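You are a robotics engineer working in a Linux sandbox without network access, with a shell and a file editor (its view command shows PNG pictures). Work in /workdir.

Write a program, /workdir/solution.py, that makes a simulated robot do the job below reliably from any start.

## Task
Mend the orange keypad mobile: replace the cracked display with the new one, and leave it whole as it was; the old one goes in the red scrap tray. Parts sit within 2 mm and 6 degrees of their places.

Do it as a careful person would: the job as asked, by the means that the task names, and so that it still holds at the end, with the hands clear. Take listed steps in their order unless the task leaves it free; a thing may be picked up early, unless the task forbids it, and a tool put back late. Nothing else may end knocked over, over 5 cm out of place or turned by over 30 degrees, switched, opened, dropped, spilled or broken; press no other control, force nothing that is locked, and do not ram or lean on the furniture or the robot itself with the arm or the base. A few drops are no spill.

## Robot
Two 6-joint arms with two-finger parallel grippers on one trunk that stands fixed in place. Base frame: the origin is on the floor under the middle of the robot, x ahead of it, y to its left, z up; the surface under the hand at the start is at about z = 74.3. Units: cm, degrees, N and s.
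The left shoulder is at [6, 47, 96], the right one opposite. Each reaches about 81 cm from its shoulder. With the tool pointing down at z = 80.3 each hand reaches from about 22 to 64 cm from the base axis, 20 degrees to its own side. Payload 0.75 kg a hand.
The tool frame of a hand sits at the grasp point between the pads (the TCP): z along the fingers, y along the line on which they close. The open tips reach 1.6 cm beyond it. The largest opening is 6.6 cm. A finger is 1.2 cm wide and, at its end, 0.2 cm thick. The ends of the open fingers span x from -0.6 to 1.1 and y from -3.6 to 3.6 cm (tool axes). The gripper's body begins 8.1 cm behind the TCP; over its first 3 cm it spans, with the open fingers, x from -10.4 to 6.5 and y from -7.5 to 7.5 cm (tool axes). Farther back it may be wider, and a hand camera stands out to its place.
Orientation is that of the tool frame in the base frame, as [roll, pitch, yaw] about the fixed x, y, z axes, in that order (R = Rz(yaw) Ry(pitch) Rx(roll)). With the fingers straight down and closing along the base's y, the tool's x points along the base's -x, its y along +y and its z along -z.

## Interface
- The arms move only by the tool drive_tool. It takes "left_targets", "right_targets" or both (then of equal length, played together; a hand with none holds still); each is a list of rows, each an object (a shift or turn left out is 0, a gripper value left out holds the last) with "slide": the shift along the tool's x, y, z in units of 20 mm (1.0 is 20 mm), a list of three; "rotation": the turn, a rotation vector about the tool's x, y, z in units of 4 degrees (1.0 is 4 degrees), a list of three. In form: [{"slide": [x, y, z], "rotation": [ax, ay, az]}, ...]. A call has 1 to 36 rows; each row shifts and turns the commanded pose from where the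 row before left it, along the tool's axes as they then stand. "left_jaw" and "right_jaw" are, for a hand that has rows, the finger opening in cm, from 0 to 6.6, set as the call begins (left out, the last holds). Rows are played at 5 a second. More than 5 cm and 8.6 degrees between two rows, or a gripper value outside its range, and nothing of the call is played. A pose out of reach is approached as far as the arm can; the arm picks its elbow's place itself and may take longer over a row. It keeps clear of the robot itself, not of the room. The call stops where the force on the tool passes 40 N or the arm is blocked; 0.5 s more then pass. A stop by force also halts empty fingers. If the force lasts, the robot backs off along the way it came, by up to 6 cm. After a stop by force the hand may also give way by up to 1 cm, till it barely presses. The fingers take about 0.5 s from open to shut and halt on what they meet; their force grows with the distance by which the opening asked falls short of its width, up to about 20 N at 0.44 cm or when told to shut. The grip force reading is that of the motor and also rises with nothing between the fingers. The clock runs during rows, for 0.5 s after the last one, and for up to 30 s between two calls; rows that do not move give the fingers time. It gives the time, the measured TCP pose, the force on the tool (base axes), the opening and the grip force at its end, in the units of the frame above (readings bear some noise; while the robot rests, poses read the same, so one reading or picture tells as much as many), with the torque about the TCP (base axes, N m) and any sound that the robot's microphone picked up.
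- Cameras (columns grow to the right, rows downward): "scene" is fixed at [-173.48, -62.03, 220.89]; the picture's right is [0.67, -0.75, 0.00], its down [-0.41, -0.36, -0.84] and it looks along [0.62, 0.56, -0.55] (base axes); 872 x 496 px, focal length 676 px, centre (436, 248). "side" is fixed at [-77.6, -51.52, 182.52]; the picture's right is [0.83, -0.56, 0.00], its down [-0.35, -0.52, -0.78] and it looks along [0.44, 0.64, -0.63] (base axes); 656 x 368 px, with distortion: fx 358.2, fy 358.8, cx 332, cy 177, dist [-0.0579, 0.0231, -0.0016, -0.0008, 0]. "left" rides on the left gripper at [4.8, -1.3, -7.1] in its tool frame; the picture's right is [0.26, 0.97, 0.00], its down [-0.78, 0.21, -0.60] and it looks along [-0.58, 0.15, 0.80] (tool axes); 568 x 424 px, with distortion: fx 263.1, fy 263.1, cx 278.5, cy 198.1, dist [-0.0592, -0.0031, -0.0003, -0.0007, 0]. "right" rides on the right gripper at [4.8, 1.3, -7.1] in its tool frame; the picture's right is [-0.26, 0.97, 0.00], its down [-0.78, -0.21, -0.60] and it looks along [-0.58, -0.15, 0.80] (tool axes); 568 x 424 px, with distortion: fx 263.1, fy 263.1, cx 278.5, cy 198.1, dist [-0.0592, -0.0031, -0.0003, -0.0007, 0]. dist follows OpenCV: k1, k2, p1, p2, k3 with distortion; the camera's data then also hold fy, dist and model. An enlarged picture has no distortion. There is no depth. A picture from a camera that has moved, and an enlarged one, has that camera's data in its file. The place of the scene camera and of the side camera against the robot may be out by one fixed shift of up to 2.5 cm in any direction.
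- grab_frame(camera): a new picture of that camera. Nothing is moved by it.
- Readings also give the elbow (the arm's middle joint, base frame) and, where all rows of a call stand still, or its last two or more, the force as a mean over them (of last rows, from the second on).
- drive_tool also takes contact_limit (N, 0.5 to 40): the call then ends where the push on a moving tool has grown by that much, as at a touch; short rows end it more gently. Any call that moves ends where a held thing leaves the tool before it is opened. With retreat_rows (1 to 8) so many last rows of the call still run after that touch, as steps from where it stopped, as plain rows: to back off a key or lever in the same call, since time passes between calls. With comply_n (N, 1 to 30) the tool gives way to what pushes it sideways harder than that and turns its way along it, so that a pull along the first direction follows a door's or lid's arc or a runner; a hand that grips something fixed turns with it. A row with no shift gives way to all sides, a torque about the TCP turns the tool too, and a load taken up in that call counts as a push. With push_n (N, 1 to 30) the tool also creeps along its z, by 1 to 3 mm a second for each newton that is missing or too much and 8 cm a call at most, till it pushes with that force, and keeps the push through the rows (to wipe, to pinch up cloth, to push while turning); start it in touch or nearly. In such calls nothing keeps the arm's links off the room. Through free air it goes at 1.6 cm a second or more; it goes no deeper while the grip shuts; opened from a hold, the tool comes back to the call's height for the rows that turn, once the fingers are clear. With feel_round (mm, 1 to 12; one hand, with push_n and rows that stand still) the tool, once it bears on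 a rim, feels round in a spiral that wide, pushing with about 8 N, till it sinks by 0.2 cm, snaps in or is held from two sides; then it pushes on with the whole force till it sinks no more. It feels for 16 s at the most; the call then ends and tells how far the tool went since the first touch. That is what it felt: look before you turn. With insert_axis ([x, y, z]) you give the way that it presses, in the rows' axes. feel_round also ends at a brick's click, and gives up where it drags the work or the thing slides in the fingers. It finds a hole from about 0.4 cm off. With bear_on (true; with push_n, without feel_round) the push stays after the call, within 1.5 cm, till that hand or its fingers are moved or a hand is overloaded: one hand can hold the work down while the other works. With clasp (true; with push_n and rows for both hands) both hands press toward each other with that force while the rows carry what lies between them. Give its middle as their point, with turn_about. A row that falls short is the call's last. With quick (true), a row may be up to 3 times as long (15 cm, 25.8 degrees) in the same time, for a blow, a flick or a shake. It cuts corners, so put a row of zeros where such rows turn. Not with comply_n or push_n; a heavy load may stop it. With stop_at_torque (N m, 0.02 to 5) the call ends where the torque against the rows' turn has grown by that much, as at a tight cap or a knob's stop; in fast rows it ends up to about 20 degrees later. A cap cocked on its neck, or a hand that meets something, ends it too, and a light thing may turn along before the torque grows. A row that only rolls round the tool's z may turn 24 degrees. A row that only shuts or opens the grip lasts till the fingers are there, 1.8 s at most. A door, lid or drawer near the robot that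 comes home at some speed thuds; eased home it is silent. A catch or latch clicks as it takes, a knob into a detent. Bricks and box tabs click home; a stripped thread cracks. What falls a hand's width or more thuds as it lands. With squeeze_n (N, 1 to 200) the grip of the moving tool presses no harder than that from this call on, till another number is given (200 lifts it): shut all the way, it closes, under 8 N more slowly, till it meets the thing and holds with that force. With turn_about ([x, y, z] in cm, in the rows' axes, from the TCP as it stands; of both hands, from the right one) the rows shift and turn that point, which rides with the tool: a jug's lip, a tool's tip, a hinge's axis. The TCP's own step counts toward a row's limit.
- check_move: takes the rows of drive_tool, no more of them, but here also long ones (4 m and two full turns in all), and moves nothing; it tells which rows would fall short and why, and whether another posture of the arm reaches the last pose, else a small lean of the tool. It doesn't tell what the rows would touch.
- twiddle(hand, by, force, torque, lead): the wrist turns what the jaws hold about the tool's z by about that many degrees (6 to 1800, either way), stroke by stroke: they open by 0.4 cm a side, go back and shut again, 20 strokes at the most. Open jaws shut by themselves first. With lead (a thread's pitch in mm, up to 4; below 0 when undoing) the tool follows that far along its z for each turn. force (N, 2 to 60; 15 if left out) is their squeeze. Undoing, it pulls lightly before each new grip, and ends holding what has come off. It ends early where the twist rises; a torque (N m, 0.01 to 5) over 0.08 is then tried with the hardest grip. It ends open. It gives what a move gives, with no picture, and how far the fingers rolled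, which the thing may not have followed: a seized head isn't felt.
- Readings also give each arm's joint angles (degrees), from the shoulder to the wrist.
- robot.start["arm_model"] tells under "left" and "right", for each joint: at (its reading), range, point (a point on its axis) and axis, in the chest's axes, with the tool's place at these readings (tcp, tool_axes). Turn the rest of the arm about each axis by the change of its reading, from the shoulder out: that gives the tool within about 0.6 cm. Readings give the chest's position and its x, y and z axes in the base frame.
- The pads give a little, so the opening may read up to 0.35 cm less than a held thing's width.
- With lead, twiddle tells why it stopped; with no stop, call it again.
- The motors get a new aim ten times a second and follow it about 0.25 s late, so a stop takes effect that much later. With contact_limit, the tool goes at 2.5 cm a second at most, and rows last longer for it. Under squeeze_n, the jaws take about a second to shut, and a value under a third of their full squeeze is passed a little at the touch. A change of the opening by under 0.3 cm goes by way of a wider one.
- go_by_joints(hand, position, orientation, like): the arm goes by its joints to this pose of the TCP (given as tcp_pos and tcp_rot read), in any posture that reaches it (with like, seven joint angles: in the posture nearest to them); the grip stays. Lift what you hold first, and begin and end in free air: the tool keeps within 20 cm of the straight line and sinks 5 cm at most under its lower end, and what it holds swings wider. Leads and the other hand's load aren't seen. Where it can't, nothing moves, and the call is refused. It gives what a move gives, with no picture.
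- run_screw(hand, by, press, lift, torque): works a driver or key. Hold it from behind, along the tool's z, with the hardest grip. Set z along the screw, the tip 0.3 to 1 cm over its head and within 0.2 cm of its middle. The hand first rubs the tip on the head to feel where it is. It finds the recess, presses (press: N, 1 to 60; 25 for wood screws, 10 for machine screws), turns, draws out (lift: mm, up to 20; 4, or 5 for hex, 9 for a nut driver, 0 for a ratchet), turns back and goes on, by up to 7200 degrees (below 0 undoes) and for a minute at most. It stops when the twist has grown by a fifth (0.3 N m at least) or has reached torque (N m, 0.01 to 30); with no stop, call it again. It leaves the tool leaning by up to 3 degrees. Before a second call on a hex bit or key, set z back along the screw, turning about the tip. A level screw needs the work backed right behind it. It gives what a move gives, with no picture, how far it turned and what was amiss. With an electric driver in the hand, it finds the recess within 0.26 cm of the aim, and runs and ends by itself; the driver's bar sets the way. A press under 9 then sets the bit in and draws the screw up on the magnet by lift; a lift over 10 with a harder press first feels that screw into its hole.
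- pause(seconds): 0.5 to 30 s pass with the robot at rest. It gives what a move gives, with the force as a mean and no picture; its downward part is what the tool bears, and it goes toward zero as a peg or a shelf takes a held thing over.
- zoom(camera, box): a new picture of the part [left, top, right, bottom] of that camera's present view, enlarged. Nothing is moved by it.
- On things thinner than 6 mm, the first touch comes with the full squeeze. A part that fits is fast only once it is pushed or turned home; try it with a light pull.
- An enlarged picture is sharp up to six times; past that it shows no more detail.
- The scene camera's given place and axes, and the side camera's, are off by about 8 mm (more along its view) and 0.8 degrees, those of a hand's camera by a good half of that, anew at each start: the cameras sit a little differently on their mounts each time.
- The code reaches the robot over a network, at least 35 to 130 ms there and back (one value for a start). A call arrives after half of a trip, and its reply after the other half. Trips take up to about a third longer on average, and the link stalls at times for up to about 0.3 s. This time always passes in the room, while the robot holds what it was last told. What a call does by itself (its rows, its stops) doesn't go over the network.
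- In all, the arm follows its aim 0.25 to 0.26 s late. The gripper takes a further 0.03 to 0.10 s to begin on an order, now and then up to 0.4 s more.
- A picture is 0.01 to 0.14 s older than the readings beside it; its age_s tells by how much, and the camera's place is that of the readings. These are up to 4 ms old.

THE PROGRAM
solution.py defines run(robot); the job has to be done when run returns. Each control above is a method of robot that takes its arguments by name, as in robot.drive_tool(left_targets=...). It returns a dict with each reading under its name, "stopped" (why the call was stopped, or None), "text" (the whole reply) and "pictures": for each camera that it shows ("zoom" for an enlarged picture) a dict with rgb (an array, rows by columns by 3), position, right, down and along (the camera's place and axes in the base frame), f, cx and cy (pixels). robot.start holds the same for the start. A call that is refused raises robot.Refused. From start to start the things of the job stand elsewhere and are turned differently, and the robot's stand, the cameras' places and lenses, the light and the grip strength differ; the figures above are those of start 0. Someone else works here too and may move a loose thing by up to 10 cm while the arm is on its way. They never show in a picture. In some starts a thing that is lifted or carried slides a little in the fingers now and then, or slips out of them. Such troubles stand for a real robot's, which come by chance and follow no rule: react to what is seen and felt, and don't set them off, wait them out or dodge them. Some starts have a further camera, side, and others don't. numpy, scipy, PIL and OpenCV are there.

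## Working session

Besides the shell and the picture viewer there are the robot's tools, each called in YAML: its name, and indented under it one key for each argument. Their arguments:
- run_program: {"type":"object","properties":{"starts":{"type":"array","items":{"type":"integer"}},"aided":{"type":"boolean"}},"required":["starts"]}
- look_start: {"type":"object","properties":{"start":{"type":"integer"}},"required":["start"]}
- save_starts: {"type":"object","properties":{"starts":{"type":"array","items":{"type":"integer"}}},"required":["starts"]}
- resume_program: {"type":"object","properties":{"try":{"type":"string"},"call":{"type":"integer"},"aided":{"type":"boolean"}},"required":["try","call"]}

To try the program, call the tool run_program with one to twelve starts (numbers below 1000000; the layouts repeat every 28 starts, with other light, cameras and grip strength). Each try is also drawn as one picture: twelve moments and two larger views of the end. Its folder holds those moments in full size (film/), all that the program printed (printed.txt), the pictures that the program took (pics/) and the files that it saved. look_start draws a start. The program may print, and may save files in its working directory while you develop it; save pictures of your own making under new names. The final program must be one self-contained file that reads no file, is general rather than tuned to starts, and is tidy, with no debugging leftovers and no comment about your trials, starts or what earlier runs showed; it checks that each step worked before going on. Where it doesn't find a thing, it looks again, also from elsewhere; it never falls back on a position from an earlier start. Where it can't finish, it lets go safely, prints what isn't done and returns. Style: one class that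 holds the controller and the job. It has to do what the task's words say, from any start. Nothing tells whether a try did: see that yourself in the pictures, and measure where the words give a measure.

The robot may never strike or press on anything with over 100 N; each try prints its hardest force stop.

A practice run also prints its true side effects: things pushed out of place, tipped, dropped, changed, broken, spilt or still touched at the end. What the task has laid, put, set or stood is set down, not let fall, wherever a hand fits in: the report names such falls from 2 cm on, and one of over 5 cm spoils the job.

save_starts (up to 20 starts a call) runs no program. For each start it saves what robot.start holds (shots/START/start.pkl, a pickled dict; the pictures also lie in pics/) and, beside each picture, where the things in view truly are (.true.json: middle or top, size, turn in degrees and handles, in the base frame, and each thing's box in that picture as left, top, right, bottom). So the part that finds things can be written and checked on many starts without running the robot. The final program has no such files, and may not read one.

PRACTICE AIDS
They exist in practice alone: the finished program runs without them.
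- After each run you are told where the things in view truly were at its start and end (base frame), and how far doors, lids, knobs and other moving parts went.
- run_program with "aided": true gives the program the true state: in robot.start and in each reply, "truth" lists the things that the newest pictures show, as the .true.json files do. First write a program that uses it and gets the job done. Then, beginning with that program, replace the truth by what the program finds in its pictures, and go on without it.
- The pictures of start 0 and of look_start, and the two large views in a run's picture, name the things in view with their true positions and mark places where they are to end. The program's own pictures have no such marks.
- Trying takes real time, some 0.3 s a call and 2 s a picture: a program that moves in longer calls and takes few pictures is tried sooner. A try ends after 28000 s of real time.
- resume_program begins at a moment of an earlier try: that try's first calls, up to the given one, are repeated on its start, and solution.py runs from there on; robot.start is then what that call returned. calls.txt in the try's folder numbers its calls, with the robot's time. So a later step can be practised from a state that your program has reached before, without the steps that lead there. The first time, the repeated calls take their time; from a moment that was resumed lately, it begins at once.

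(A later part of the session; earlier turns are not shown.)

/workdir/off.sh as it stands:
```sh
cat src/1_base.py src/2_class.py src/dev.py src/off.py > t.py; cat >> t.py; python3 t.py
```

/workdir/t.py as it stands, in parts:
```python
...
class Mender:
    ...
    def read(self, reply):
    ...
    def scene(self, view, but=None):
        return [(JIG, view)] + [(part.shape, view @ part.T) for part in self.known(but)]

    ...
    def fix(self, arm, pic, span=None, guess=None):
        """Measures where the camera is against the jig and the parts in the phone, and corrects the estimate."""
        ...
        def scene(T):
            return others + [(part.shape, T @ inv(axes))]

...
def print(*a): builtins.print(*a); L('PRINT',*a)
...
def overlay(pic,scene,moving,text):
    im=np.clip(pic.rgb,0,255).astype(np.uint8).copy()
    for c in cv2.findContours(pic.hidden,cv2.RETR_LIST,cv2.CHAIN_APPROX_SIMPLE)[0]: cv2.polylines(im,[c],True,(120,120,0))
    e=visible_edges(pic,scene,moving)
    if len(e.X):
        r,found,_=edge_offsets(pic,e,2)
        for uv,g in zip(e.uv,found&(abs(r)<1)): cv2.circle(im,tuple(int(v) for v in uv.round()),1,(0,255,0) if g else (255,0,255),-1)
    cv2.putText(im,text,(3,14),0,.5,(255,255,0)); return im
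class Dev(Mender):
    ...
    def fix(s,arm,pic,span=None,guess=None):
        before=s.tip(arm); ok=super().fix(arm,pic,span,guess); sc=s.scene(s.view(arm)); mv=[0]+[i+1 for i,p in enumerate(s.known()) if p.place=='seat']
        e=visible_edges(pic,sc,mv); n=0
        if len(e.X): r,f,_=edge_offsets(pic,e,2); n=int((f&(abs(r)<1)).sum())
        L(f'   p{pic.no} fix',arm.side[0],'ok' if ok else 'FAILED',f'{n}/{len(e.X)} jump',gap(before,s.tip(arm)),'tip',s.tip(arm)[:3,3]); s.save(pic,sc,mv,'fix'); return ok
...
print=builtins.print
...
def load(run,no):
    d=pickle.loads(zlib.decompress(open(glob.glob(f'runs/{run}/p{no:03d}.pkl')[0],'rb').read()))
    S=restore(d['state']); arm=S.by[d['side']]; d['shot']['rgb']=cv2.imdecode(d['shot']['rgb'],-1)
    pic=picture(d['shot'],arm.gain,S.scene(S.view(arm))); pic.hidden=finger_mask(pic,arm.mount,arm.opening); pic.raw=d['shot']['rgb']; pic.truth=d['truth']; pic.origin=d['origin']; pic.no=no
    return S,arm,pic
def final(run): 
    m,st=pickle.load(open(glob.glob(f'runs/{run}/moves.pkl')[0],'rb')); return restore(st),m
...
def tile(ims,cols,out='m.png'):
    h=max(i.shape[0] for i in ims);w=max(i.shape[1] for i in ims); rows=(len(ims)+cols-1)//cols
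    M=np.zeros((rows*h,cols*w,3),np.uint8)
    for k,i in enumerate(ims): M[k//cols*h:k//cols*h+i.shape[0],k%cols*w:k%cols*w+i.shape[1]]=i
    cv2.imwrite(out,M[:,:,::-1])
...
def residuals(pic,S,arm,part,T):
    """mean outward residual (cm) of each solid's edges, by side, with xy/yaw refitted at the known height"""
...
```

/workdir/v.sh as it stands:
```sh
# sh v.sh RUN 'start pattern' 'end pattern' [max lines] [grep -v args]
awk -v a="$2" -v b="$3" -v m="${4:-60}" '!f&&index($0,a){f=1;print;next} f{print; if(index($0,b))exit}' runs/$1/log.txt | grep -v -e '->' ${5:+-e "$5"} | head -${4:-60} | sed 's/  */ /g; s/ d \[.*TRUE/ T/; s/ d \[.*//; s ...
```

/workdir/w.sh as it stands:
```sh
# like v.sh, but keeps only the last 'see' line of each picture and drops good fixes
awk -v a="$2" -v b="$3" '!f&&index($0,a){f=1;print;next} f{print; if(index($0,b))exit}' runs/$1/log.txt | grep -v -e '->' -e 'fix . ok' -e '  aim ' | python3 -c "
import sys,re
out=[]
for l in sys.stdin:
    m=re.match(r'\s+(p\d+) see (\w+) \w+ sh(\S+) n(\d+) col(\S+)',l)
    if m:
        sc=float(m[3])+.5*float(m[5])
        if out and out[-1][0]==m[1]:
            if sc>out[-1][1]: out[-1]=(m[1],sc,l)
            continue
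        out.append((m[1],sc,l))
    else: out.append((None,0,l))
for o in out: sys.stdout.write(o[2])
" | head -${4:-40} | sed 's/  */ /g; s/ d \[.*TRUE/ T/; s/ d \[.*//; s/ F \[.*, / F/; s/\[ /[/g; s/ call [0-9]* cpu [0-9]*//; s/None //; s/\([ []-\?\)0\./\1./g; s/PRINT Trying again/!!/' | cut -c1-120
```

```bash
cd /workdir && sh v.sh 038_start20 'insert 319.9' 'xxxx' 400 | grep 'fix . ok' | head -7; echo; sh v.sh 038_start27 'pick camera from mat t=1545' 'insert' 20; echo; grep -A12 'pick camera from mat t=1545' runs/038_start27/log.txt | cut -c1-200 | head -14; sed -n 1,55p src/dev.py | cut -c1-260 | grep -n -e settle -e 'def pick' -e 'def relax' -e reach_round -A2
```

```text
 p55 fix r ok 225/239 jump [-. -.01 -.02 -.12 -.03 .01] tip [2.29 -.1 2.08]
 p56 fix r ok 211/238 jump [. -. .02 . .01 .03] tip [2.29 -.01 .62]
 p57 fix r ok 220/245 jump [.01 . . -.01 -. -.01] tip [2.31 -. .92]
 p58 fix r ok 221/249 jump [.01 -.03 .01 . .01 .02] tip [2.34 -.06 .94]
 p59 fix r ok 216/248 jump [-.01 .04 -. .03 -.01 -.04] tip [2.19 .23 .98]
 p60 fix r ok 207/239 jump [-. -.02 .01 -.04 -. -.01] tip [2.29 -.01 .68]
 p61 fix r ok 208/239 jump [.01 .01 -.01 .02 -.01 .04] tip [2.29 -.01 .67]

== pick camera from mat t=1545.5 left at [-.08 -. .67] dir 0 lean 15 cost .0
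 p171 fix l ok 104/121 jump [-.01 . -. .07 .02 -.06] tip [6.55 -6.68 1.78]
 p172 see camera ok sh1.00 n98 col0.57 [6.71 -6.68 -1.99 -.05 -.01 -.27] T 6.7,-6.7 z-2.0..-1.1 y-1 t0
 settle 6 [.09 .04 -.08 .27 -.43 .21]
 shut w 1.09 tip [6.52 -6.83 -1.75]
 p173 see camera ok sh1.00 n72 col0.67 [6.94 -6.71 -1. .61 -.54 -.34] T 7.0,-6.7 z-0.8..0.1 y-1 t1
 held w 1.08 grasp off [.08 -.04 .51 .68 -.08 -.09] clicks 1
 insert 1560.8

== pick camera from mat t=1545.5 call 892 cpu 562 left at [-0.08 -0.    0.67] dir 0 lean 15 cost 0.0
   p171 fix l ok 104/121 jump [-0.01  0.   -0.    0.07  0.02 -0.06] tip [ 6.55 -6.68  1.78]
   p172 see camera ok sh1.00 n98 col0.57 [ 6.71 -6.68 -1.99 -0.05 -0.01 -0.27] d [-0.04  0.03 -0.01  0.33 -0.04 -0.14] TRUE 6.7,-6.7 z-2.0..-1.1 y-1 t0
     settle 6 [ 0.09  0.04 -0.08  0.27 -0.43  0.21]
  shut w 1.09 tip [ 6.52 -6.83 -1.75]
   p173 see camera ok sh1.00 n72 col0.67 [ 6.94 -6.71 -1.    0.61 -0.54 -0.34] d [-0.03 -0.04  0.07  0.23  0.15 -0.05] TRUE 7.0,-6.7 z-0.8..0.1 y-1 t1
  held w 1.08 grasp off [ 0.08 -0.04  0.51  0.68 -0.08 -0.09] clicks 1
  insert 1560.8
  carry to [5.2 0.  1.  0.  0.  0. ]
      -> [ 1.89 -6.5   1.47  1.01 -0.68 -0.17] did [-0.03 -3.01 -1.1   0.8   3.64 -1.19] F -3.0
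      -> [-0.07  0.12  1.71  0.18 -0.26  0.08] did [  6.46   9.03 -18.39  -0.74  11.19   4.48] F 0.5
   p174 fix l ok 178/183 jump [-0.05 -0.   -0.05 -0.1   0.08  0.16] tip [4.93 0.15 2.82]
   p174 see camera ok sh0.99 n68 col0.78 [5.09 0.11 2.69 0.07 0.59 0.25] d [ 0.   -0.    0.04 -0.01  0.77  0.01] TRUE 5.2,0.2 z2.8..3.7 y0 t1
```

```bash
cd /workdir && cat > dev/sink.py <<'E'
import re,glob,sys,numpy as np
num=lambda s:np.array(s.replace('[',' ').replace(']',' ').split(),float)
for d in sorted(sum((glob.glob(f'runs/{r}_start*') for r in sys.argv[1:]),[])):
    out={'left':[], 'right':[]}
    try: lines=open(d+'/log.txt').read().split('\n')
    except: continue
    for l in lines:
        m=re.match(r'== pick (\w+) from (\w+).* (left|right) at (\[.*\]) dir',l)
        if m: name,place,side,at=m[1],m[2],m[3],num(m[4]); z=None; st=None
        m=re.match(r'\s+p\d+ see (\w+) ok .*? col\S+ (\[.*?\])',l)
        if m: z=num(m[2])[2]
        m=re.match(r'\s+settle \d+ (\[.*\])',l)
        if m: st=num(m[1])[2]
        m=re.match(r'\s+shut w \S+ tip (\[.*\])',l)
        if m and name in('cover','battery','speaker','camera','frame') and st is not None:
            out[side].append(num(m[1])[2]-(z+at[2]+st))
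    print(d[5:],*(f"{k[0]}: "+' '.join('%d'%round(100*v) for v in vs) for k,vs in out.items()))
E
python3 dev/sink.py 034 035 038
```

```text
034_start11 l: 4 22 -1 0 -2 r: -6 7 2 -5 -7 1
034_start2 l: -1 5 -10 -6 -4 -2 -1 9 r: 40 0 1
034_start6 l: -2 -4 -1 3 -2 2 -2 -2 3 -5 r: 
034_start7 l: -3 -11 1 19 -15 22 7 -6 -2 r: 0
035_start10 l: 1 1 -3 17 8 -4 r: -2 7 3 9
035_start12 l: -1 0 -1 -3 2 -2 r: 2 3 2 -4
035_start13 l: -5 r: 0 2 -11 0 5 -2 11 1 -2
035_start14 l: 2 3 1 2 5 -4 2 -8 r: 19 2 19
035_start15 l: -4 -10 2 r: -1 8 13 -4 1 -2 -6
035_start17 l: 0 -2 -6 8 -4 -7 1 -5 -15 -4 r: 
035_start8 l: -11 -2 -7 19 -3 -3 r: 1 3 -11 13
035_start9 l: -6 -1 -3 23 3 -4 0 -6 -2 22 -5 -7 -1 0 -1 r: 6 0 0 0 -5
038_start18 l: -5 5 -3 0 2 -1 r: 9 1 -2 1 -2
038_start19 l: -4 6 -6 1 r: -4 6 -16 -6 -14 -1
038_start20 l: 11 12 2 -1 r: -4 4 -3 0 0 2 0
038_start21 l:  r: -10 20 6 -8 -2 1 -3 3 -1 -13
038_start22 l:  r: -1 3 -3 7 -2 -3 -1 2 5 1
038_start23 l: 0 -6 3 6 -10 -6 -5 2 1 0 r: 
038_start24 l:  r: -3 -2 -5 6 -5 -4 2 -2 -4 3
038_start25 l: 7 -4 7 23 -2 1 2 -1 -3 r: -4
038_start26 l:  r: -11 -1 7 3 -15 -8 0 -4 -3 -2
038_start27 l: -3 4 -13 0 -4 -1 -21 -35 -14 15 -6 3 -5 r: 
```

```bash
cd /workdir && sh off.sh <<'E'
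np.set_printoptions(precision=2,suppress=True,linewidth=150)
for run,nos in (('038_start27',(18,34,154,171,172,173,189)),('038_start18',(78,79)),('038_start19',(60,90))):
  for no in nos:
    S,arm,pic=load(run,no); print(run,no,arm.side,'mid',arm.leads.mean(0),'half',np.diff(arm.leads,axis=0)[0]/2,'q',arm.q.round(0))
S,m=final('038_start27')
E
sed -n '/def settle/,+4p;/def relax/,+4p;/def nudge/,+3p' src/dev.py | cut -c1-250
```

```text
038_start27 18 left mid [0. 0. 0. 0. 0. 0.] half [0.18 0.95 0.5  0.27 0.33 0.18] q [ -44.   61.   49.  -11.   63. -131.]
038_start27 34 left mid [ 0.01 -0.11 -0.02  0.01 -0.01 -0.02] half [0.19 0.84 0.42 0.12 0.22 0.16] q [ -47.   71.   31.   -9.   69. -137.]
038_start27 154 left mid [ 0.01  0.08 -0.05 -0.06  0.13  0.01] half [0.21 0.81 0.44 0.17 0.28 0.3 ] q [ -54.   65.   44.   -8.   63. -142.]
038_start27 171 left mid [ 0.01  0.13 -0.2  -0.17  0.24  0.04] half [0.22 0.72 0.59 0.21 0.21 0.16] q [ -53.   64.   47.   -9.   61. -141.]
038_start27 172 left mid [ 0.01  0.13 -0.2  -0.17  0.24  0.04] half [0.22 0.72 0.59 0.21 0.21 0.16] q [ -53.   64.   47.   -9.   61. -141.]
038_start27 173 left mid [ 0.01  0.13 -0.2  -0.17  0.24  0.07] half [0.22 0.72 0.58 0.21 0.21 0.19] q [ -53.   66.   48.   -9.   57. -140.]
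038_start27 189 left mid [-0.02  0.22 -0.28 -0.06  0.44  0.01] half [0.19 0.72 0.66 0.16 0.33 0.17] q [ -54.   65.   44.   -8.   62. -142.]
038_start18 78 right mid [ 0.01 -0.17  0.11  0.06 -0.02  0.11] half [0.2  0.78 0.61 0.11 0.27 0.19] q [ 44.  53.  69.  11.  48. 127.]
038_start18 79 right mid [ 0.01 -0.15  0.13  0.04 -0.03  0.11] half [0.2  0.78 0.59 0.09 0.28 0.18] q [ 44.  56.  69.  13.  45. 123.]
038_start19 60 right mid [-0.02 -0.23  0.04  0.02 -0.02 -0.06] half [0.21 0.72 0.58 0.1  0.33 0.25] q [ 33.  40.  94.  19.  39. 110.]
038_start19 90 right mid [ 0.   -0.2   0.13 -0.5   0.37  0.46] half [0.22 0.65 0.55 0.27 0.2  0.22] q [ 49.  45.  91.  18.  34. 125.]
    def relax(s,arm,opening=None,rows=3):
        super().relax(arm,opening,rows)
        if opening==0: L('  shut w',arm.opening,'tip',s.tip(arm)[:3,3])
    def settle(s,arm,goal,*a,**k):
    def settle(s,arm,goal,*a,**k):
        n=s.robot.n; m=super().settle(arm,goal,*a,**k); L('     settle',s.robot.n-n,gap(goal,s.tip(arm))); return m
        n=s.robot.n; m=super().settle(arm,goal,*a,**k); L('     settle',s.robot.n-n,gap(goal,s.tip(arm))); return m
    def carry(s,arm,goal): L('  carry to',untwist(goal)); super().carry(arm,goal)
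    def let_go(s,arm,place): L('  let go',untwist(arm.held.T),'F',s.robot.last[arm.side+'_force']); super().let_go(arm,place)
    def bear_down(s,arm,d): super().bear_down(arm,d); L('  bear',d,'tip',s.tip(arm)[:3,3],'F',s.robot.last[arm.side+'_force'],'clicks',s.clicks)
```

```bash
cd /workdir && for d in runs/03[458]_start*; do awk -v d=$(basename $d) '/== pick old from seat/{f=1} f&&/shut w/{gsub(/[][]/," "); printf "%s old tip %s %s %s |", d,$5,$6,$7; f=0} /== pick new/{n=1} /== pick (board|frame|old)/{n=0} n&&/fix . ok/{t=$0} n&&/let go/{sub(/.*tip/,"",t); gsub(/[][]/," "); printf " new z %s tip %s",$5,t} END{print ""}' $d/log.txt; done | sed 's/  */ /g'
```

```text
034_start11 old tip 2.78 0.09 0.53 | new z -1.72 tip [11.22 -7.74 0.68] new z 0.35 tip [ 2.89 -0.01 0.5 ]
034_start2 old tip 2.7 -0.04 0.5 | new z 0.37 tip [ 2.74 -0.05 0.47]
034_start6 old tip 2.34 0.03 0.51 | new z 0.38 tip [ 3.17 -0.04 0.63]
034_start7 old tip 2.74 0.04 0.48 | new z -1.32 tip [2.69 0.01 0.48] new z 0.4 tip [ 2.84 -0.04 0.52]
035_start10 old tip 2.72 0.07 0.78 | new z 0.36 tip [ 2.86 -0.04 0.61]
035_start12 old tip 2.8 0.04 0.42 | new z 0.4 tip [ 2.16 -0.03 0.49]
035_start13 old tip 2.7 0.02 0.48 | new z 0.38 tip [ 2.93 -0.04 0.48]
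035_start14 old tip 2.69 0. 0.5 | new z -2.01 tip [14.83 -3.43 0.5 ] new z 0.43 tip [ 2.79 -0.03 0.58]
035_start15 old tip 2.88 0.01 0.49 | new z 0.36 tip [ 3.28 -0.05 0.46]
035_start17 old tip 2.91 -0.03 0.54 | new z 0.39 tip [ 2.95 -0. 0.62]
035_start8 old tip 2.55 0.05 0.62 | new z 0.41 tip [ 3.13 -0.01 0.58]
035_start9 old tip 2.71 0.05 0.49 | new z -1.83 tip [19.17 -3.65 0.63] new z 0.38 tip [2.73 0. 0.51]
038_start18 old tip 2.74 0.1 0.65 | new z 0.37 tip [ 2.81 -0.04 0.57]
038_start19 old tip 2.68 0.06 0.51 | new z 0.38 tip [ 2.27 -0.05 0.52]
038_start20 old tip 2.71 0.07 0.61 | new z -1.65 tip [6.59 8.76 0.86] new z 0.4 tip [ 2.81 -0. 0.66]
038_start21 old tip 2.97 0.02 0.48 | new z -1.95 tip [13.95 6.64 1.63] new z 0.39 tip [ 2.91 -0.05 0.47]
038_start22 old tip 2.71 0.08 0.55 | new z -1.78 tip [19.48 -3.45 0.61] new z 0.35 tip [ 2.9 -0.03 0.58]
038_start23 old tip 2.89 0.02 0.5 | new z 0.38 tip [ 2.76 -0.04 0.72]
038_start24 old tip 3.05 -0.01 0.43 | new z 0.48 tip [ 2.92 -0.06 0.57]
038_start25 old tip 2.7 0.05 0.52 | new z 0.39 tip [ 2.85 -0.04 0.47]
038_start26 old tip 3.14 0.03 0.41 | new z 0.37 tip [ 2.85 -0.06 0.5 ]
038_start27 old tip 2.85 -0.04 0.44 | new z -1.78 tip [26.1 0.51 8.27] new z 0.38 tip [ 2.92 -0.05 0.51]
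```

```bash
cd /workdir && sh v.sh 038_start20 'pick battery from mat' 'out of the' 40 | grep -v settle; echo; sh w.sh 038_start25 'pick board from mat' 'pick frame' 40
```

```text
== pick battery from mat t=724.8 right at [-. -. .69] dir 180 lean 15 cost .0
 p110 fix r ok 97/121 jump [-.25 .31 .24 .51 .29 -.04] tip [9.49 -9.71 2.22]
 p111 see battery ok sh1.00 n184 col0.77 [9.66 -10.44 -1.85 -.28 .28 .19] T 9.6,-10.4 z-2.0..-1.0 y0 t0
 shut w 3.9 tip [9.69 -10.46 -1.1 ]
 p112 see battery ok sh1.00 n146 col0.75 [9.44 -10.21 -.88 .56 1.59 .01] T 9.4,-10.2 z-1.1..0.0 y0 t1
 held w 3.9 grasp off [-.01 -.03 -.07 -.01 1.2 -.35] clicks 1
 insert 743.6
 carry to [-2.82 . 1. . . . ]
 p113 fix r ok 175/184 jump [.06 .15 -.14 .32 -.14 -.04] tip [-2.73 .19 3.26]
 p113 see battery ok sh0.92 n134 col0.69 [-2.76 .15 2.58 .33 2.17 -.02] T -2.8,0.2 z2.5..3.6 y0 t1
 p114 fix r ok 187/198 jump [.01 -.01 -. .05 .07 -.02] tip [-2.54 -.02 2.03]
 p114 see battery ok sh0.89 n123 col0.77 [-2.54 -.06 1.35 -.27 -.77 .04] T -2.6,-0.1 z1.1..2.5 y0 t4
 p115 fix r ok 204/217 jump [.04 -.02 -. -.05 -.04 -.03] tip [-2.48 -.15 2.17]
 p115 see battery ok sh0.81 n76 col0.74 [-2.54 -.2 1.56 -1.84 1.06 -.4 ] T -2.5,-0.2 z1.3..2.6 y0 t2
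 p116 fix r ok 209/223 jump [-.03 .04 -. -.03 .05 . ] tip [-2.6 -.15 2.16]
 p116 see battery ok sh0.82 n78 col0.73 [-2.71 -.2 1.63 -1.06 2.2 -.19] T -2.6,-0.2 z1.4..2.6 y0 t1
PRINT Trying again: a move is out of the right arm's reach.

== pick board from mat t=315.7 left at [1.2 .01 .23] dir 0 lean 15 cost .8
 p62 see board ok sh0.96 n131 col0.88 [-5.18 7.89 -2.06 .01 .32 .29] T -5.1,7.9 z-2.0..-1.6 y0 t0
 settle 7 [-.03 -.03 .07 -.19 -.19 -.09]
 shut w 2.97 tip [-4.08 7.8 -1.58]
 p63 see board ok sh0.68 n107 col0.87 [-4.89 8.21 -.81 .38 -.26 .44] T -4.9,8.2 z-0.8..-0.2 y0 t1
 held w 2.97 grasp off [.07 .02 -.14 .54 .24 .03] clicks 0
 insert 340.4
 carry to [. 4.5 .9 . . . ]
 carry to [. . .9 . . . ]
 p65 see board ok sh0.83 n131 col0.81 [.2 -.07 1.91 -.12 .2 -.39] T .2,-0.1 z1.9..2.4 y0 t0
 settle 2 [.15 .09 .08 -.24 -.19 .2 ]
 p66 see board ok sh0.81 n81 col0.77 [-.08 -.04 .85 -.65 -3.24 .4 ] T .0,0.0 z0.9..1.4 y0 t0
 let go [-.08 -.04 .85 -.65 -3.24 .4 ] F3.2]
 p67 fix l FAILED 171/651 jump [. . . . . .] tip [1.33 .01 3.21]
 p68 fix l FAILED 183/622 jump [. . . . . .] tip [1.33 .01 3.21]
!!: the phone does not look as it should.
== pick board from loose t=364.0 left at [1.2 -.01 .23] dir 0 lean 15 cost .1
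 p69 fix l FAILED 238/655 jump [. . . . . .] tip [1.09 .06 4.21]
 p70 see board ok sh0.82 n109 col0.81 [.07 -.04 .75 1.07 -1.56 .47] T .0,0.0 z0.9..1.3 y0 t0
 p69 see board ok sh0.74 n132 col0.81 [.04 -.02 .84 -.12 4.35 .48] T .0,0.0 z0.9..1.3 y0 t0
 settle 8 [.15 .07 .28 .2 -.5 -.03]
 shut w 2.99 tip [1.52 -.02 1.28]
 p71 see board ok sh0.90 n137 col0.86 [.3 .38 1.95 1.61 -.34 -.07] T .3,0.4 z1.9..2.7 y0 t2
 held w 2.99 grasp off [-.26 -.02 -.12 -.85 2.68 -.71] clicks 0
 insert 382.4
 carry to [. 4.5 .9 . . . ]
 carry to [. . .9 . . . ]
 p73 see board ok sh0.89 n136 col0.83 [.03 -.13 1.94 .02 -.32 -.22] T .0,-0.2 z1.9..2.4 y0 t0
 settle 12 [.06 .11 .25 .58 -.44 .26]
 p74 see board ok sh0.86 n133 col0.79 [-.03 -.05 1.21 .05 -.14 -.15] T .0,-0.1 z1.1..1.6 y0 t0
 settle 13 [.04 .01 .04 .14 -.35 -.23]
 p75 see board ok sh0.84 n129 col0.79 [-.02 -.02 1.11 -.07 .47 -.59] T .0,0.0 z0.9..1.5 y0 t1
 let go [-.02 -.02 1.11 -.07 .47 -.59] F2.9]
 p76 see board ok sh0.80 n168 col0.83 [-.01 -.03 .89 1.16 -.16 .24] T .0,0.0 z0.9..1.3 y0 t0
 check board 420.2
 p77 see board ok sh0.79 n178 col0.76 [-.01 -.02 .92 .97 .13 .24] T .0,0.0 z0.9..1.3 y0 t0
 p78 see board ok sh0.96 n109 col0.81 [.01 -.04 .91 .16 .5 .2 ] T .0,0.0 z0.9..1.3 y0 t0
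 checked seat
== pick frame from mat t=427.6 left at [-. -. .6] dir 0 lean 15 cost .0
```

```bash
cd /workdir && sh w.sh 038_start26 'pick board from' 'pick frame from mat' 200 | sed -n '/pick board from mat/,$p' | grep -v -e settle -e carry | head -40; python3 sm.py 038 | grep -e start26 -e start25 | cut -c1-400
```

```text
== pick board from mat t=369.4 right at [1.2 -.01 .23] dir 180 lean 15 cost .6
 p61 see board ok sh0.87 n169 col0.89 [4.42 9.89 -2.03 -.26 .46 .02] T 4.4,9.9 z-2.0..-1.6 y0 t0
 shut w 2.95 tip [5.69 9.92 -1.82]
 p62 see board ok sh0.74 n92 col0.85 [4.3 10.18 -1.22 .07 1.67 -.26] T 4.2,10.2 z-1.3..-0.7 y1 t1
 held w 2.95 grasp off [-.03 .02 .03 -.33 .88 -.36] clicks 0
 insert 388.4
 p64 see board ok sh0.87 n109 col0.77 [-.02 -.32 1.48 -.41 -.65 .19] T -.1,-0.3 z1.4..2.0 y0 t1
 p65 see board ok sh0.96 n121 col0.79 [.07 -.05 .93 -.52 .15 -.14] T .0,0.0 z0.9..1.4 y0 t0
 let go [.07 -.05 .93 -.52 .15 -.14] F4.3]
 p66 see board ok sh0.87 n139 col0.78 [.08 -.06 .92 -1.41 .08 -.49] T .0,0.0 z0.9..1.3 y0 t0
 check board 413.9
 p67 see board ok sh0.79 n166 col0.68 [-. -.03 1.08 -.54 -2.08 .2 ] T .0,0.0 z0.9..1.3 y0 t0
 p68 see board ok sh0.79 n85 col0.76 [-.01 -.03 1.04 1.76 .8 .21] T .0,0.0 z0.9..1.3 y0 t0
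 checked loose
== pick board from loose t=421.9 right at [1.2 .02 .24] dir 180 lean 15 cost .2
 p70 see board ok sh0.82 n160 col0.71 [.07 . 1.18 .64 -2.6 .24] T .0,0.0 z0.9..1.3 y0 t0
 p69 see board ok sh0.82 n152 col0.67 [.08 -.04 1.03 -.05 -3.24 .22] T .0,0.0 z0.9..1.3 y0 t0
 shut w 2.99 tip [1.28 .04 1.23]
 p71 see board ok sh0.87 n104 col0.79 [-.14 .27 1.95 .45 .86 -.08] T -.2,0.2 z1.9..2.5 y0 t1
 held w 2.99 grasp off [. .01 -.03 -.09 2.4 -.83] clicks 0
 insert 445.3
 p73 see board ok sh0.94 n103 col0.79 [-.02 -.27 1.62 -.22 -.08 .33] T .0,-0.3 z1.6..2.1 y0 t0
 p74 see board ok sh0.92 n102 col0.80 [.05 -.1 1.13 -.88 1.85 .4 ] T .0,-0.1 z0.9..1.8 y1 t2
 let go [.05 -.1 1.13 -.88 1.85 .4 ] F7.1]
 p75 see board ok sh0.88 n139 col0.76 [.04 -.05 .93 -1.44 .08 -.44] T .0,0.0 z0.9..1.3 y0 t0
 check board 465.4
 p76 see board ok sh0.70 n159 col0.69 [-.01 -.02 1.09 -.3 -2.21 .25] T .0,0.0 z0.9..1.3 y0 t0
 p77 see board ok sh0.80 n84 col0.77 [. -.02 1.02 1.79 .9 .25] T .0,0.0 z0.9..1.3 y0 t0
 checked loose
== pick board from loose t=473.3 right at [1.2 .02 .24] dir 180 lean 15 cost .2
 p79 see board ok sh0.78 n132 col0.72 [.1 -.01 .97 .14 -4.44 -.04] T .0,0.0 z0.9..1.3 y0 t0
 p78 see board ok sh0.85 n153 col0.69 [.07 -.04 1.05 -.15 -3.32 .27] T .0,0.0 z0.9..1.3 y0 t0
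 shut w 2.99 tip [1.43 . 1.19]
 p80 see board ok sh0.90 n100 col0.79 [-.16 .34 2.13 1.11 1.14 .03] T -.2,0.3 z2.0..2.7 y0 t1
 held w 2.99 grasp off [-.17 . .09 .2 4.79 -.22] clicks 0
 insert 496.9
 p82 see board ok sh0.94 n105 col0.77 [.01 -.21 1.5 -.39 .17 .28] T .0,-0.2 z1.5..1.9 y0 t0
 p83 see board ok sh0.83 n103 col0.76 [.05 -.04 .99 .21 -1.93 .7 ] T .0,0.0 z0.9..1.4 y0 t0
 let go [.05 -.04 .99 .21 -1.93 .7 ] F7.1]
 p84 see board ok sh0.75 n117 col0.72 [.1 -.04 1.02 .05 -1.73 .19] T .0,0.0 z0.9..1.3 y0 t0
038_start25 15 picks: fram<s l15 pop snap pop | new<l r15 in1 | boar<m l15 in1 !the phone does not look as it should. | boar<l l15 in2 | fram<m l15 s3 in2 snap | came<m l20 in2 | cove<m l15 in2 snap | END t 714.0 calls 620 pics 119 cpu 107
038_start26 16 picks: cove<s r15 s4 pop | new<l r10 in1 | boar<l r15 in1 | boar<l r15 in1 | fram<m r15 in3 snap | came<m r15 in2 | spea<m r15 in2 | cove<m r15 in2 snap | END t 840.0 calls 703 pics 130 cpu 119
```

```bash
cd /workdir && ls runs/038_start26/v06[678]* && sh off.sh <<'E'
ims=[]
for no in (67,68):
    S,arm,pic=load('038_start26',no); part=S.parts['board']; S.fix(arm,pic)
    view=S.view(arm); others=S.scene(view,but=part); k=len(others)
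    ims+=[cv2.resize(np.clip(pic.rgb*1.4,0,255).astype('u1'),None,fx=1.1,fy=1.1), cv2.resize(overlay(pic,others+[(part.shape,view@part.seat)],[k],str(no)),(int(pic.size[0]*1.1+.5),int(pic.size[1]*1.1+.5)))]
    print(residuals(pic,S,arm,part,part.seat)[0])
tile(ims,2)
E
```

```text
runs/038_start26/v066board.jpg
runs/038_start26/v066fix.jpg
runs/038_start26/v067board.jpg
runs/038_start26/v067fix.jpg
runs/038_start26/v068board.jpg
runs/038_start26/v068fix.jpg
{'0+x': 0.024, '0-x': 0.006, '0+y': 0.035, '0-y': 0.02, '1+x': 0.01, '1+y': -0.009, '1-y': -0.082}
{'0+x': -0.001, '0-x': -0.065, '0+y': 0.136, '0-y': 0.0, '1+x': -0.106, '1+y': 0.119}
```

View /workdir/m.png

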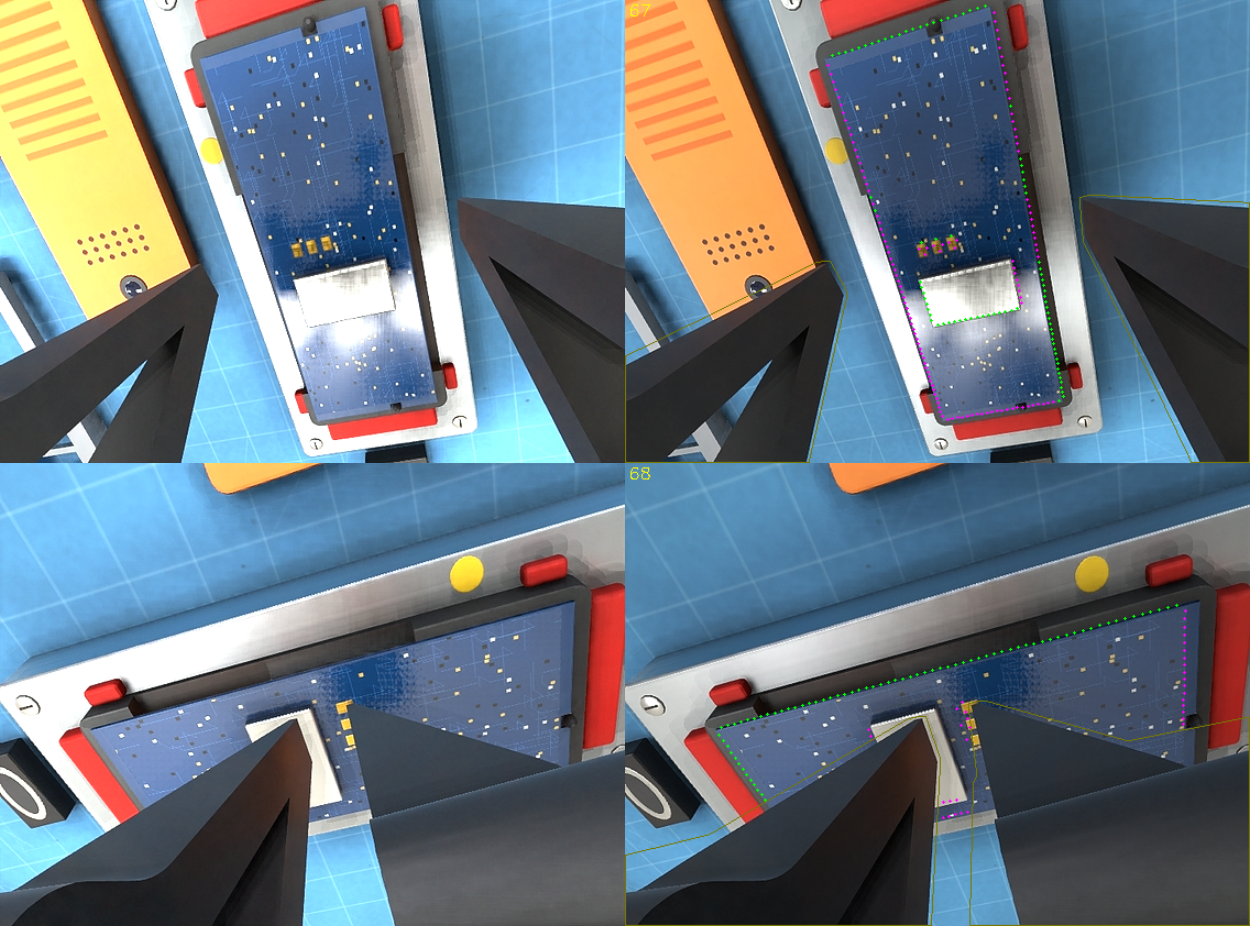

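```bash
cd /workdir && sh off.sh <<'E'
np.set_printoptions(precision=2,suppress=True,linewidth=150)
for no in (113,114,115,116):
    S,arm,pic=load('038_start20',no); print(no,arm.side,'q',arm.q.round(1),'mid',arm.leads.mean(0),'half',np.diff(arm.leads,axis=0)[0]/2)
print(arm.lowest,arm.highest,S.estimate[13:])
E
grep -A60 'insert 743.6' runs/038_start20/log.txt | cut -c1-130 | sed 's/  */ /g; s/\([ []-\?\)0\./\1./g' | sed -n '5,48p'
```

```text
113 right q [ 47.7  70.6  30.5  10.9  68.9 135.1] mid [ 0.03 -0.17  0.03  0.07 -0.01  0.09] half [0.19 0.66 0.4  0.15 0.37 0.15]
114 right q [ 48.3  74.3  25.    9.   73.3 136.7] mid [ 0.02 -0.14  0.    0.02 -0.05  0.09] half [0.19 0.69 0.42 0.14 0.31 0.15]
115 right q [ 48.3  75.2  22.7   8.8  75.4 137.3] mid [ 0.01 -0.19  0.03  0.03 -0.16  0.11] half [0.18 0.64 0.39 0.17 0.28 0.05]
116 right q [ 49.3  76.5  19.9   6.2  77.5 138.6] mid [ 0.01 -0.19  0.06  0.06 -0.39  0.1 ] half [0.17 0.64 0.36 0.14 0.31 0.03]
[-175.    -92.78    9.   -175.     15.   -175.  ] [175.    81.22 166.79 175.   125.95 175.  ] [ 1.19  0.24  0.18 -1.03 -0.56  0.16  0.12  0.4   0.15]
 p113 fix r ok 175/184 jump [ .06 .15 -.14 .32 -.14 -.04] tip [-2.73 .19 3.26]
 p113 see battery ok sh0.92 n134 col0.69 [-2.76 .15 2.58 .33 2.17 -.02] d [-.04 -.01 .08 .19 2.1 .25] TRUE -2.8
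 -> [-.08 -.11 1.39 -.05 .18 .01] did [ .66 2.29 -4.49 -1.42 3.77 1.51] F .2
 -> [-.28 .19 1.39 .73 .69 -.15] did [ .02 .03 .01 -.25 -.95 .08] F .4
 -> [-.08 .09 1.27 .53 .19 -. ] did [ . -.01 .18 -.18 .35 -.06] F -1.7
 -> [-.17 .22 1.47 .82 .39 .03] did [-.01 -.02 -.32 -.08 . -.03] F -.9
 -> [-.16 .08 1.38 .43 .39 .01] did [-.02 .06 .06 .3 .15 -.03] F -1.2
 -> [-.39 .32 1.91 1.02 .89 -.02] did [ .02 -.16 -.64 -.12 .02 .08] F -.5
 -> [-.05 .04 1.52 .34 -.01 .02] did [ .01 .18 .26 -.11 .68 .08] F -.7
 -> [ .22 -.17 .92 -.25 -.72 .15] did [-.02 .42 .24 -.01 .28 -.1 ] F -.1
 -> [ .16 -.12 .91 -.15 -.52 .13] did [-.02 -. .05 .07 -.26 -.05] F 1.1
 -> [ .12 -.11 .77 -.05 -.51 .01] did [ .06 .1 .06 -.09 -.26 .15] F 1.3
 -> [ .12 -.12 .74 -.05 -.51 .01] did [ . .02 .02 . -.04 -.01] F 1.7
 settle 11 [ .12 -.11 .09 -.05 -.51 .01]
 -> [ .19 -.12 .62 -.25 -.61 -.15] did [-.06 .15 -.08 .06 .12 .11] F 1.8
 -> [ .2 -.11 .61 -.25 -.61 -.15] did [-.01 . .01 . -.01 -.02] F 3.0
 -> [ .2 -.07 .57 -.15 -.51 -.16] did [-.03 -.09 .27 .01 -.32 -.06] F 3.0
 -> [ .27 -.05 .39 -.25 -.61 -.24] did [-.05 .18 -.01 .01 -.03 .02] F 2.7
 -> [ .28 -.06 .34 -.45 -.91 -.02] did [ .01 .59 -1.13 -.06 .92 -.08] F 2.6
 p114 fix r ok 187/198 jump [ .01 -.01 -. .05 .07 -.02] tip [-2.54 -.02 2.03]
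 p114 see battery ok sh0.89 n123 col0.77 [-2.54 -.06 1.35 -.27 -.77 .04] d [-. . . .12 .07 .07] TRUE -2.6
 -> [ .26 -.05 .55 -.37 -.67 .06] did [-.05 -.02 -.33 .14 .35 -.04] F -2.3
 -> [ .31 -.05 .37 -.37 -.67 -.04] did [-.03 -.06 .47 .01 -.41 .01] F -1.4
 -> [ .3 -.06 .55 -.37 -.67 -.04] did [ .01 -.12 -.1 -.01 .22 .05] F -2.3
 -> [ .3 -.06 .51 -.27 -.57 -.05] did [ . -.24 .57 .01 -.46 -.05] F -2.9
 -> [ .18 .03 1.14 .02 -.18 .18] did [-.01 -.5 -.17 .07 .21 -.23] F -2.3
 -> [ .18 .03 1.29 .02 -.18 .28] did [-. -.08 -.14 . .23 -.07] F -3.2
 -> [ .18 .03 1.32 .02 -.18 .28] did [ . -.02 -.02 -. .04 .01] F -2.6
 -> [-.34 .17 1.4 .42 .53 -.21] did [ .19 .63 -1.31 .08 -.21 .65] F .0
 -> [-.35 .15 1.37 .51 .52 .27] did [ .02 .01 .04 . -.04 -.48] F -2.0
 -> [-.15 .24 1.8 .61 -.07 .04] did [-.01 -.11 -.7 -.57 1.13 .48] F .7
 -> [-.19 .18 1.73 .51 .03 -.04] did [ .02 -.01 .16 .14 -.18 .06] F -.3
 -> [-.32 .3 1.98 .71 .33 -.09] did [-.02 .06 -.55 .04 .14 .04] F .1
 -> [-.03 .06 1.92 .12 -.47 -.07] did [ .02 -.01 .02 -.12 .96 .16] F 1.2
 -> [ .19 -.1 1.29 -.37 -1.07 -.08] did [-.01 .49 .17 -.03 .12 .01] F .4
 -> [ .32 -.25 .74 -.76 -1.47 -.1 ] did [ .01 .43 .14 .03 -.02 .03] F .4
 settle 8 [ .3 -.24 .09 -.76 -1.47 -.1 ]
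 -> [ .34 -.25 .68 -.76 -1.47 -.09] did [-.01 -.03 .18 .01 -.14 -.04] F 5.7
 -> [ .34 -.25 .67 -.76 -1.47 -.09] did [ . .01 .01 . -.01 -. ] F 4.7
 -> [ .34 -.21 .5 -.86 -1.56 -.18] did [-.03 .44 -.56 -.01 .25 .09] F 5.3
 -> [ .31 -.18 .49 -.86 -1.46 -.18] did [-.02 .09 -.15 .07 -.01 -.04] F 13.3
 p115 fix r ok 204/217 jump [ .04 -.02 -. -.05 -.04 -.03] tip [-2.48 -.15 2.17]
 p115 see battery ok sh0.81 n76 col0.74 [-2.54 -.2 1.56 -1.84 1.06 -.4 ] d [-.06 -. .07 -.93 2.56 -.15] TRUE -2.5,
 -> [ .37 -.29 .66 -1.94 .75 -.29] did [ .05 -.14 .06 -.13 .38 .01] F -1.5
```

```bash
cd /workdir && cat > dev/insstat.py <<'E'
import re
rows=[]
for d in sorted(sum((glob.glob(f'runs/{r}_start*') for r in RUNS),[])):
    lines=open(d+'/log.txt').read().split('\n'); cur=None
    for l in lines:
        m=re.match(r'== pick (\w+) from.* (left|right) at.*lean (\S+)',l)
        if m: name,side,lean=m[1],m[2],m[3]; cur=None
        if l.startswith('  insert'): cur=Record(n=0,no=None,name=name,side=side,run=d[5:],lean=lean,errs=[]); rows.append(cur)
        if cur:
            m=re.match(r'\s+settle \d+ \[(.*)\]',l)
            if m: cur.n+=1; cur.errs.append(norm(np.array(m[1].split(),float)[:2]))
            m=re.match(r'\s+p(\d+) see',l)
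            if m and cur.n==1 and cur.no is None: cur.no=int(m[1])
            if 'let go' in l or 'PRINT' in l: cur=None
for r in rows:
    if r.no is None: r.el=None; continue
    d=pickle.loads(zlib.decompress(open(f'runs/{r.run}/p{r.no:03d}.pkl','rb').read()))
    q=[a for a in d['state']['arms'] if a['side']==r.side][0]['q']; r.el=q[2]; r.sh=q[1]
for lo,hi in ((0,22),(22,27),(27,32),(32,38),(38,45),(45,55),(55,120)):
    rs=[r for r in rows if r.el is not None and lo<=r.el<hi]
    if rs: print(lo,hi,'n',len(rs),'tries',np.bincount([r.n for r in rs])[1:],'err %.3f'%np.mean(sum((r.errs for r in rs),[])),'shoulder %.0f'%np.mean([r.sh for r in rs]))
print([(r.run,r.name,r.side,r.lean,round(r.el),r.n) for r in rows if r.el is not None and r.el<32])
E
(echo "RUNS=['034','035','038']"; cat dev/insstat.py) | sh off.sh
```

```text
22 27 n 5 tries [2 0 2 0 0 0 0 0 0 1] err 0.126 shoulder 75
27 32 n 12 tries [7 3 0 0 0 0 0 0 0 2] err 0.112 shoulder 72
32 38 n 24 tries [19  3  1  0  0  0  0  0  0  1] err 0.086 shoulder 70
38 45 n 28 tries [20  5  2  0  0  1] err 0.117 shoulder 67
45 55 n 54 tries [42  8  1  1  0  0  0  0  0  2] err 0.084 shoulder 62
55 120 n 47 tries [41  4  0  2] err 0.090 shoulder 56
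[('034_start7', 'board', 'right', '15', 30, 1), ('034_start7', 'camera', 'left', '15', 32, 1), ('035_start10', 'board', 'right', '15', 31, 1), ('035_start13', 'battery', 'right', '15', 26, 1), ('035_start14', 'board', 'right', '15', 25, 1), ('035_start15', 'battery', 'right', '15', 30, 1), ('035_start9', 'board', 'right', '15', 31, 1), ('038_start20', 'battery', 'right', '15', 25, 3), ('038_start20', 'battery', 'right', '15', 30, 2), ('038_start21', 'battery', 'right', '15', 28, 1), ('038_start22', 'battery', 'right', '15', 25, 3), ('038_start24', 'speaker', 'right', '15', 28, 1), ('038_start26', 'speaker', 'right', '15', 31, 2), ('038_start27', 'camera', 'left', '15', 29, 10), ('038_start27', 'camera', 'left', '15', 30, 10), ('038_start27', 'camera', 'left', '15', 26, 10), ('038_start27', 'camera', 'left', '15', 28, 2)]
```

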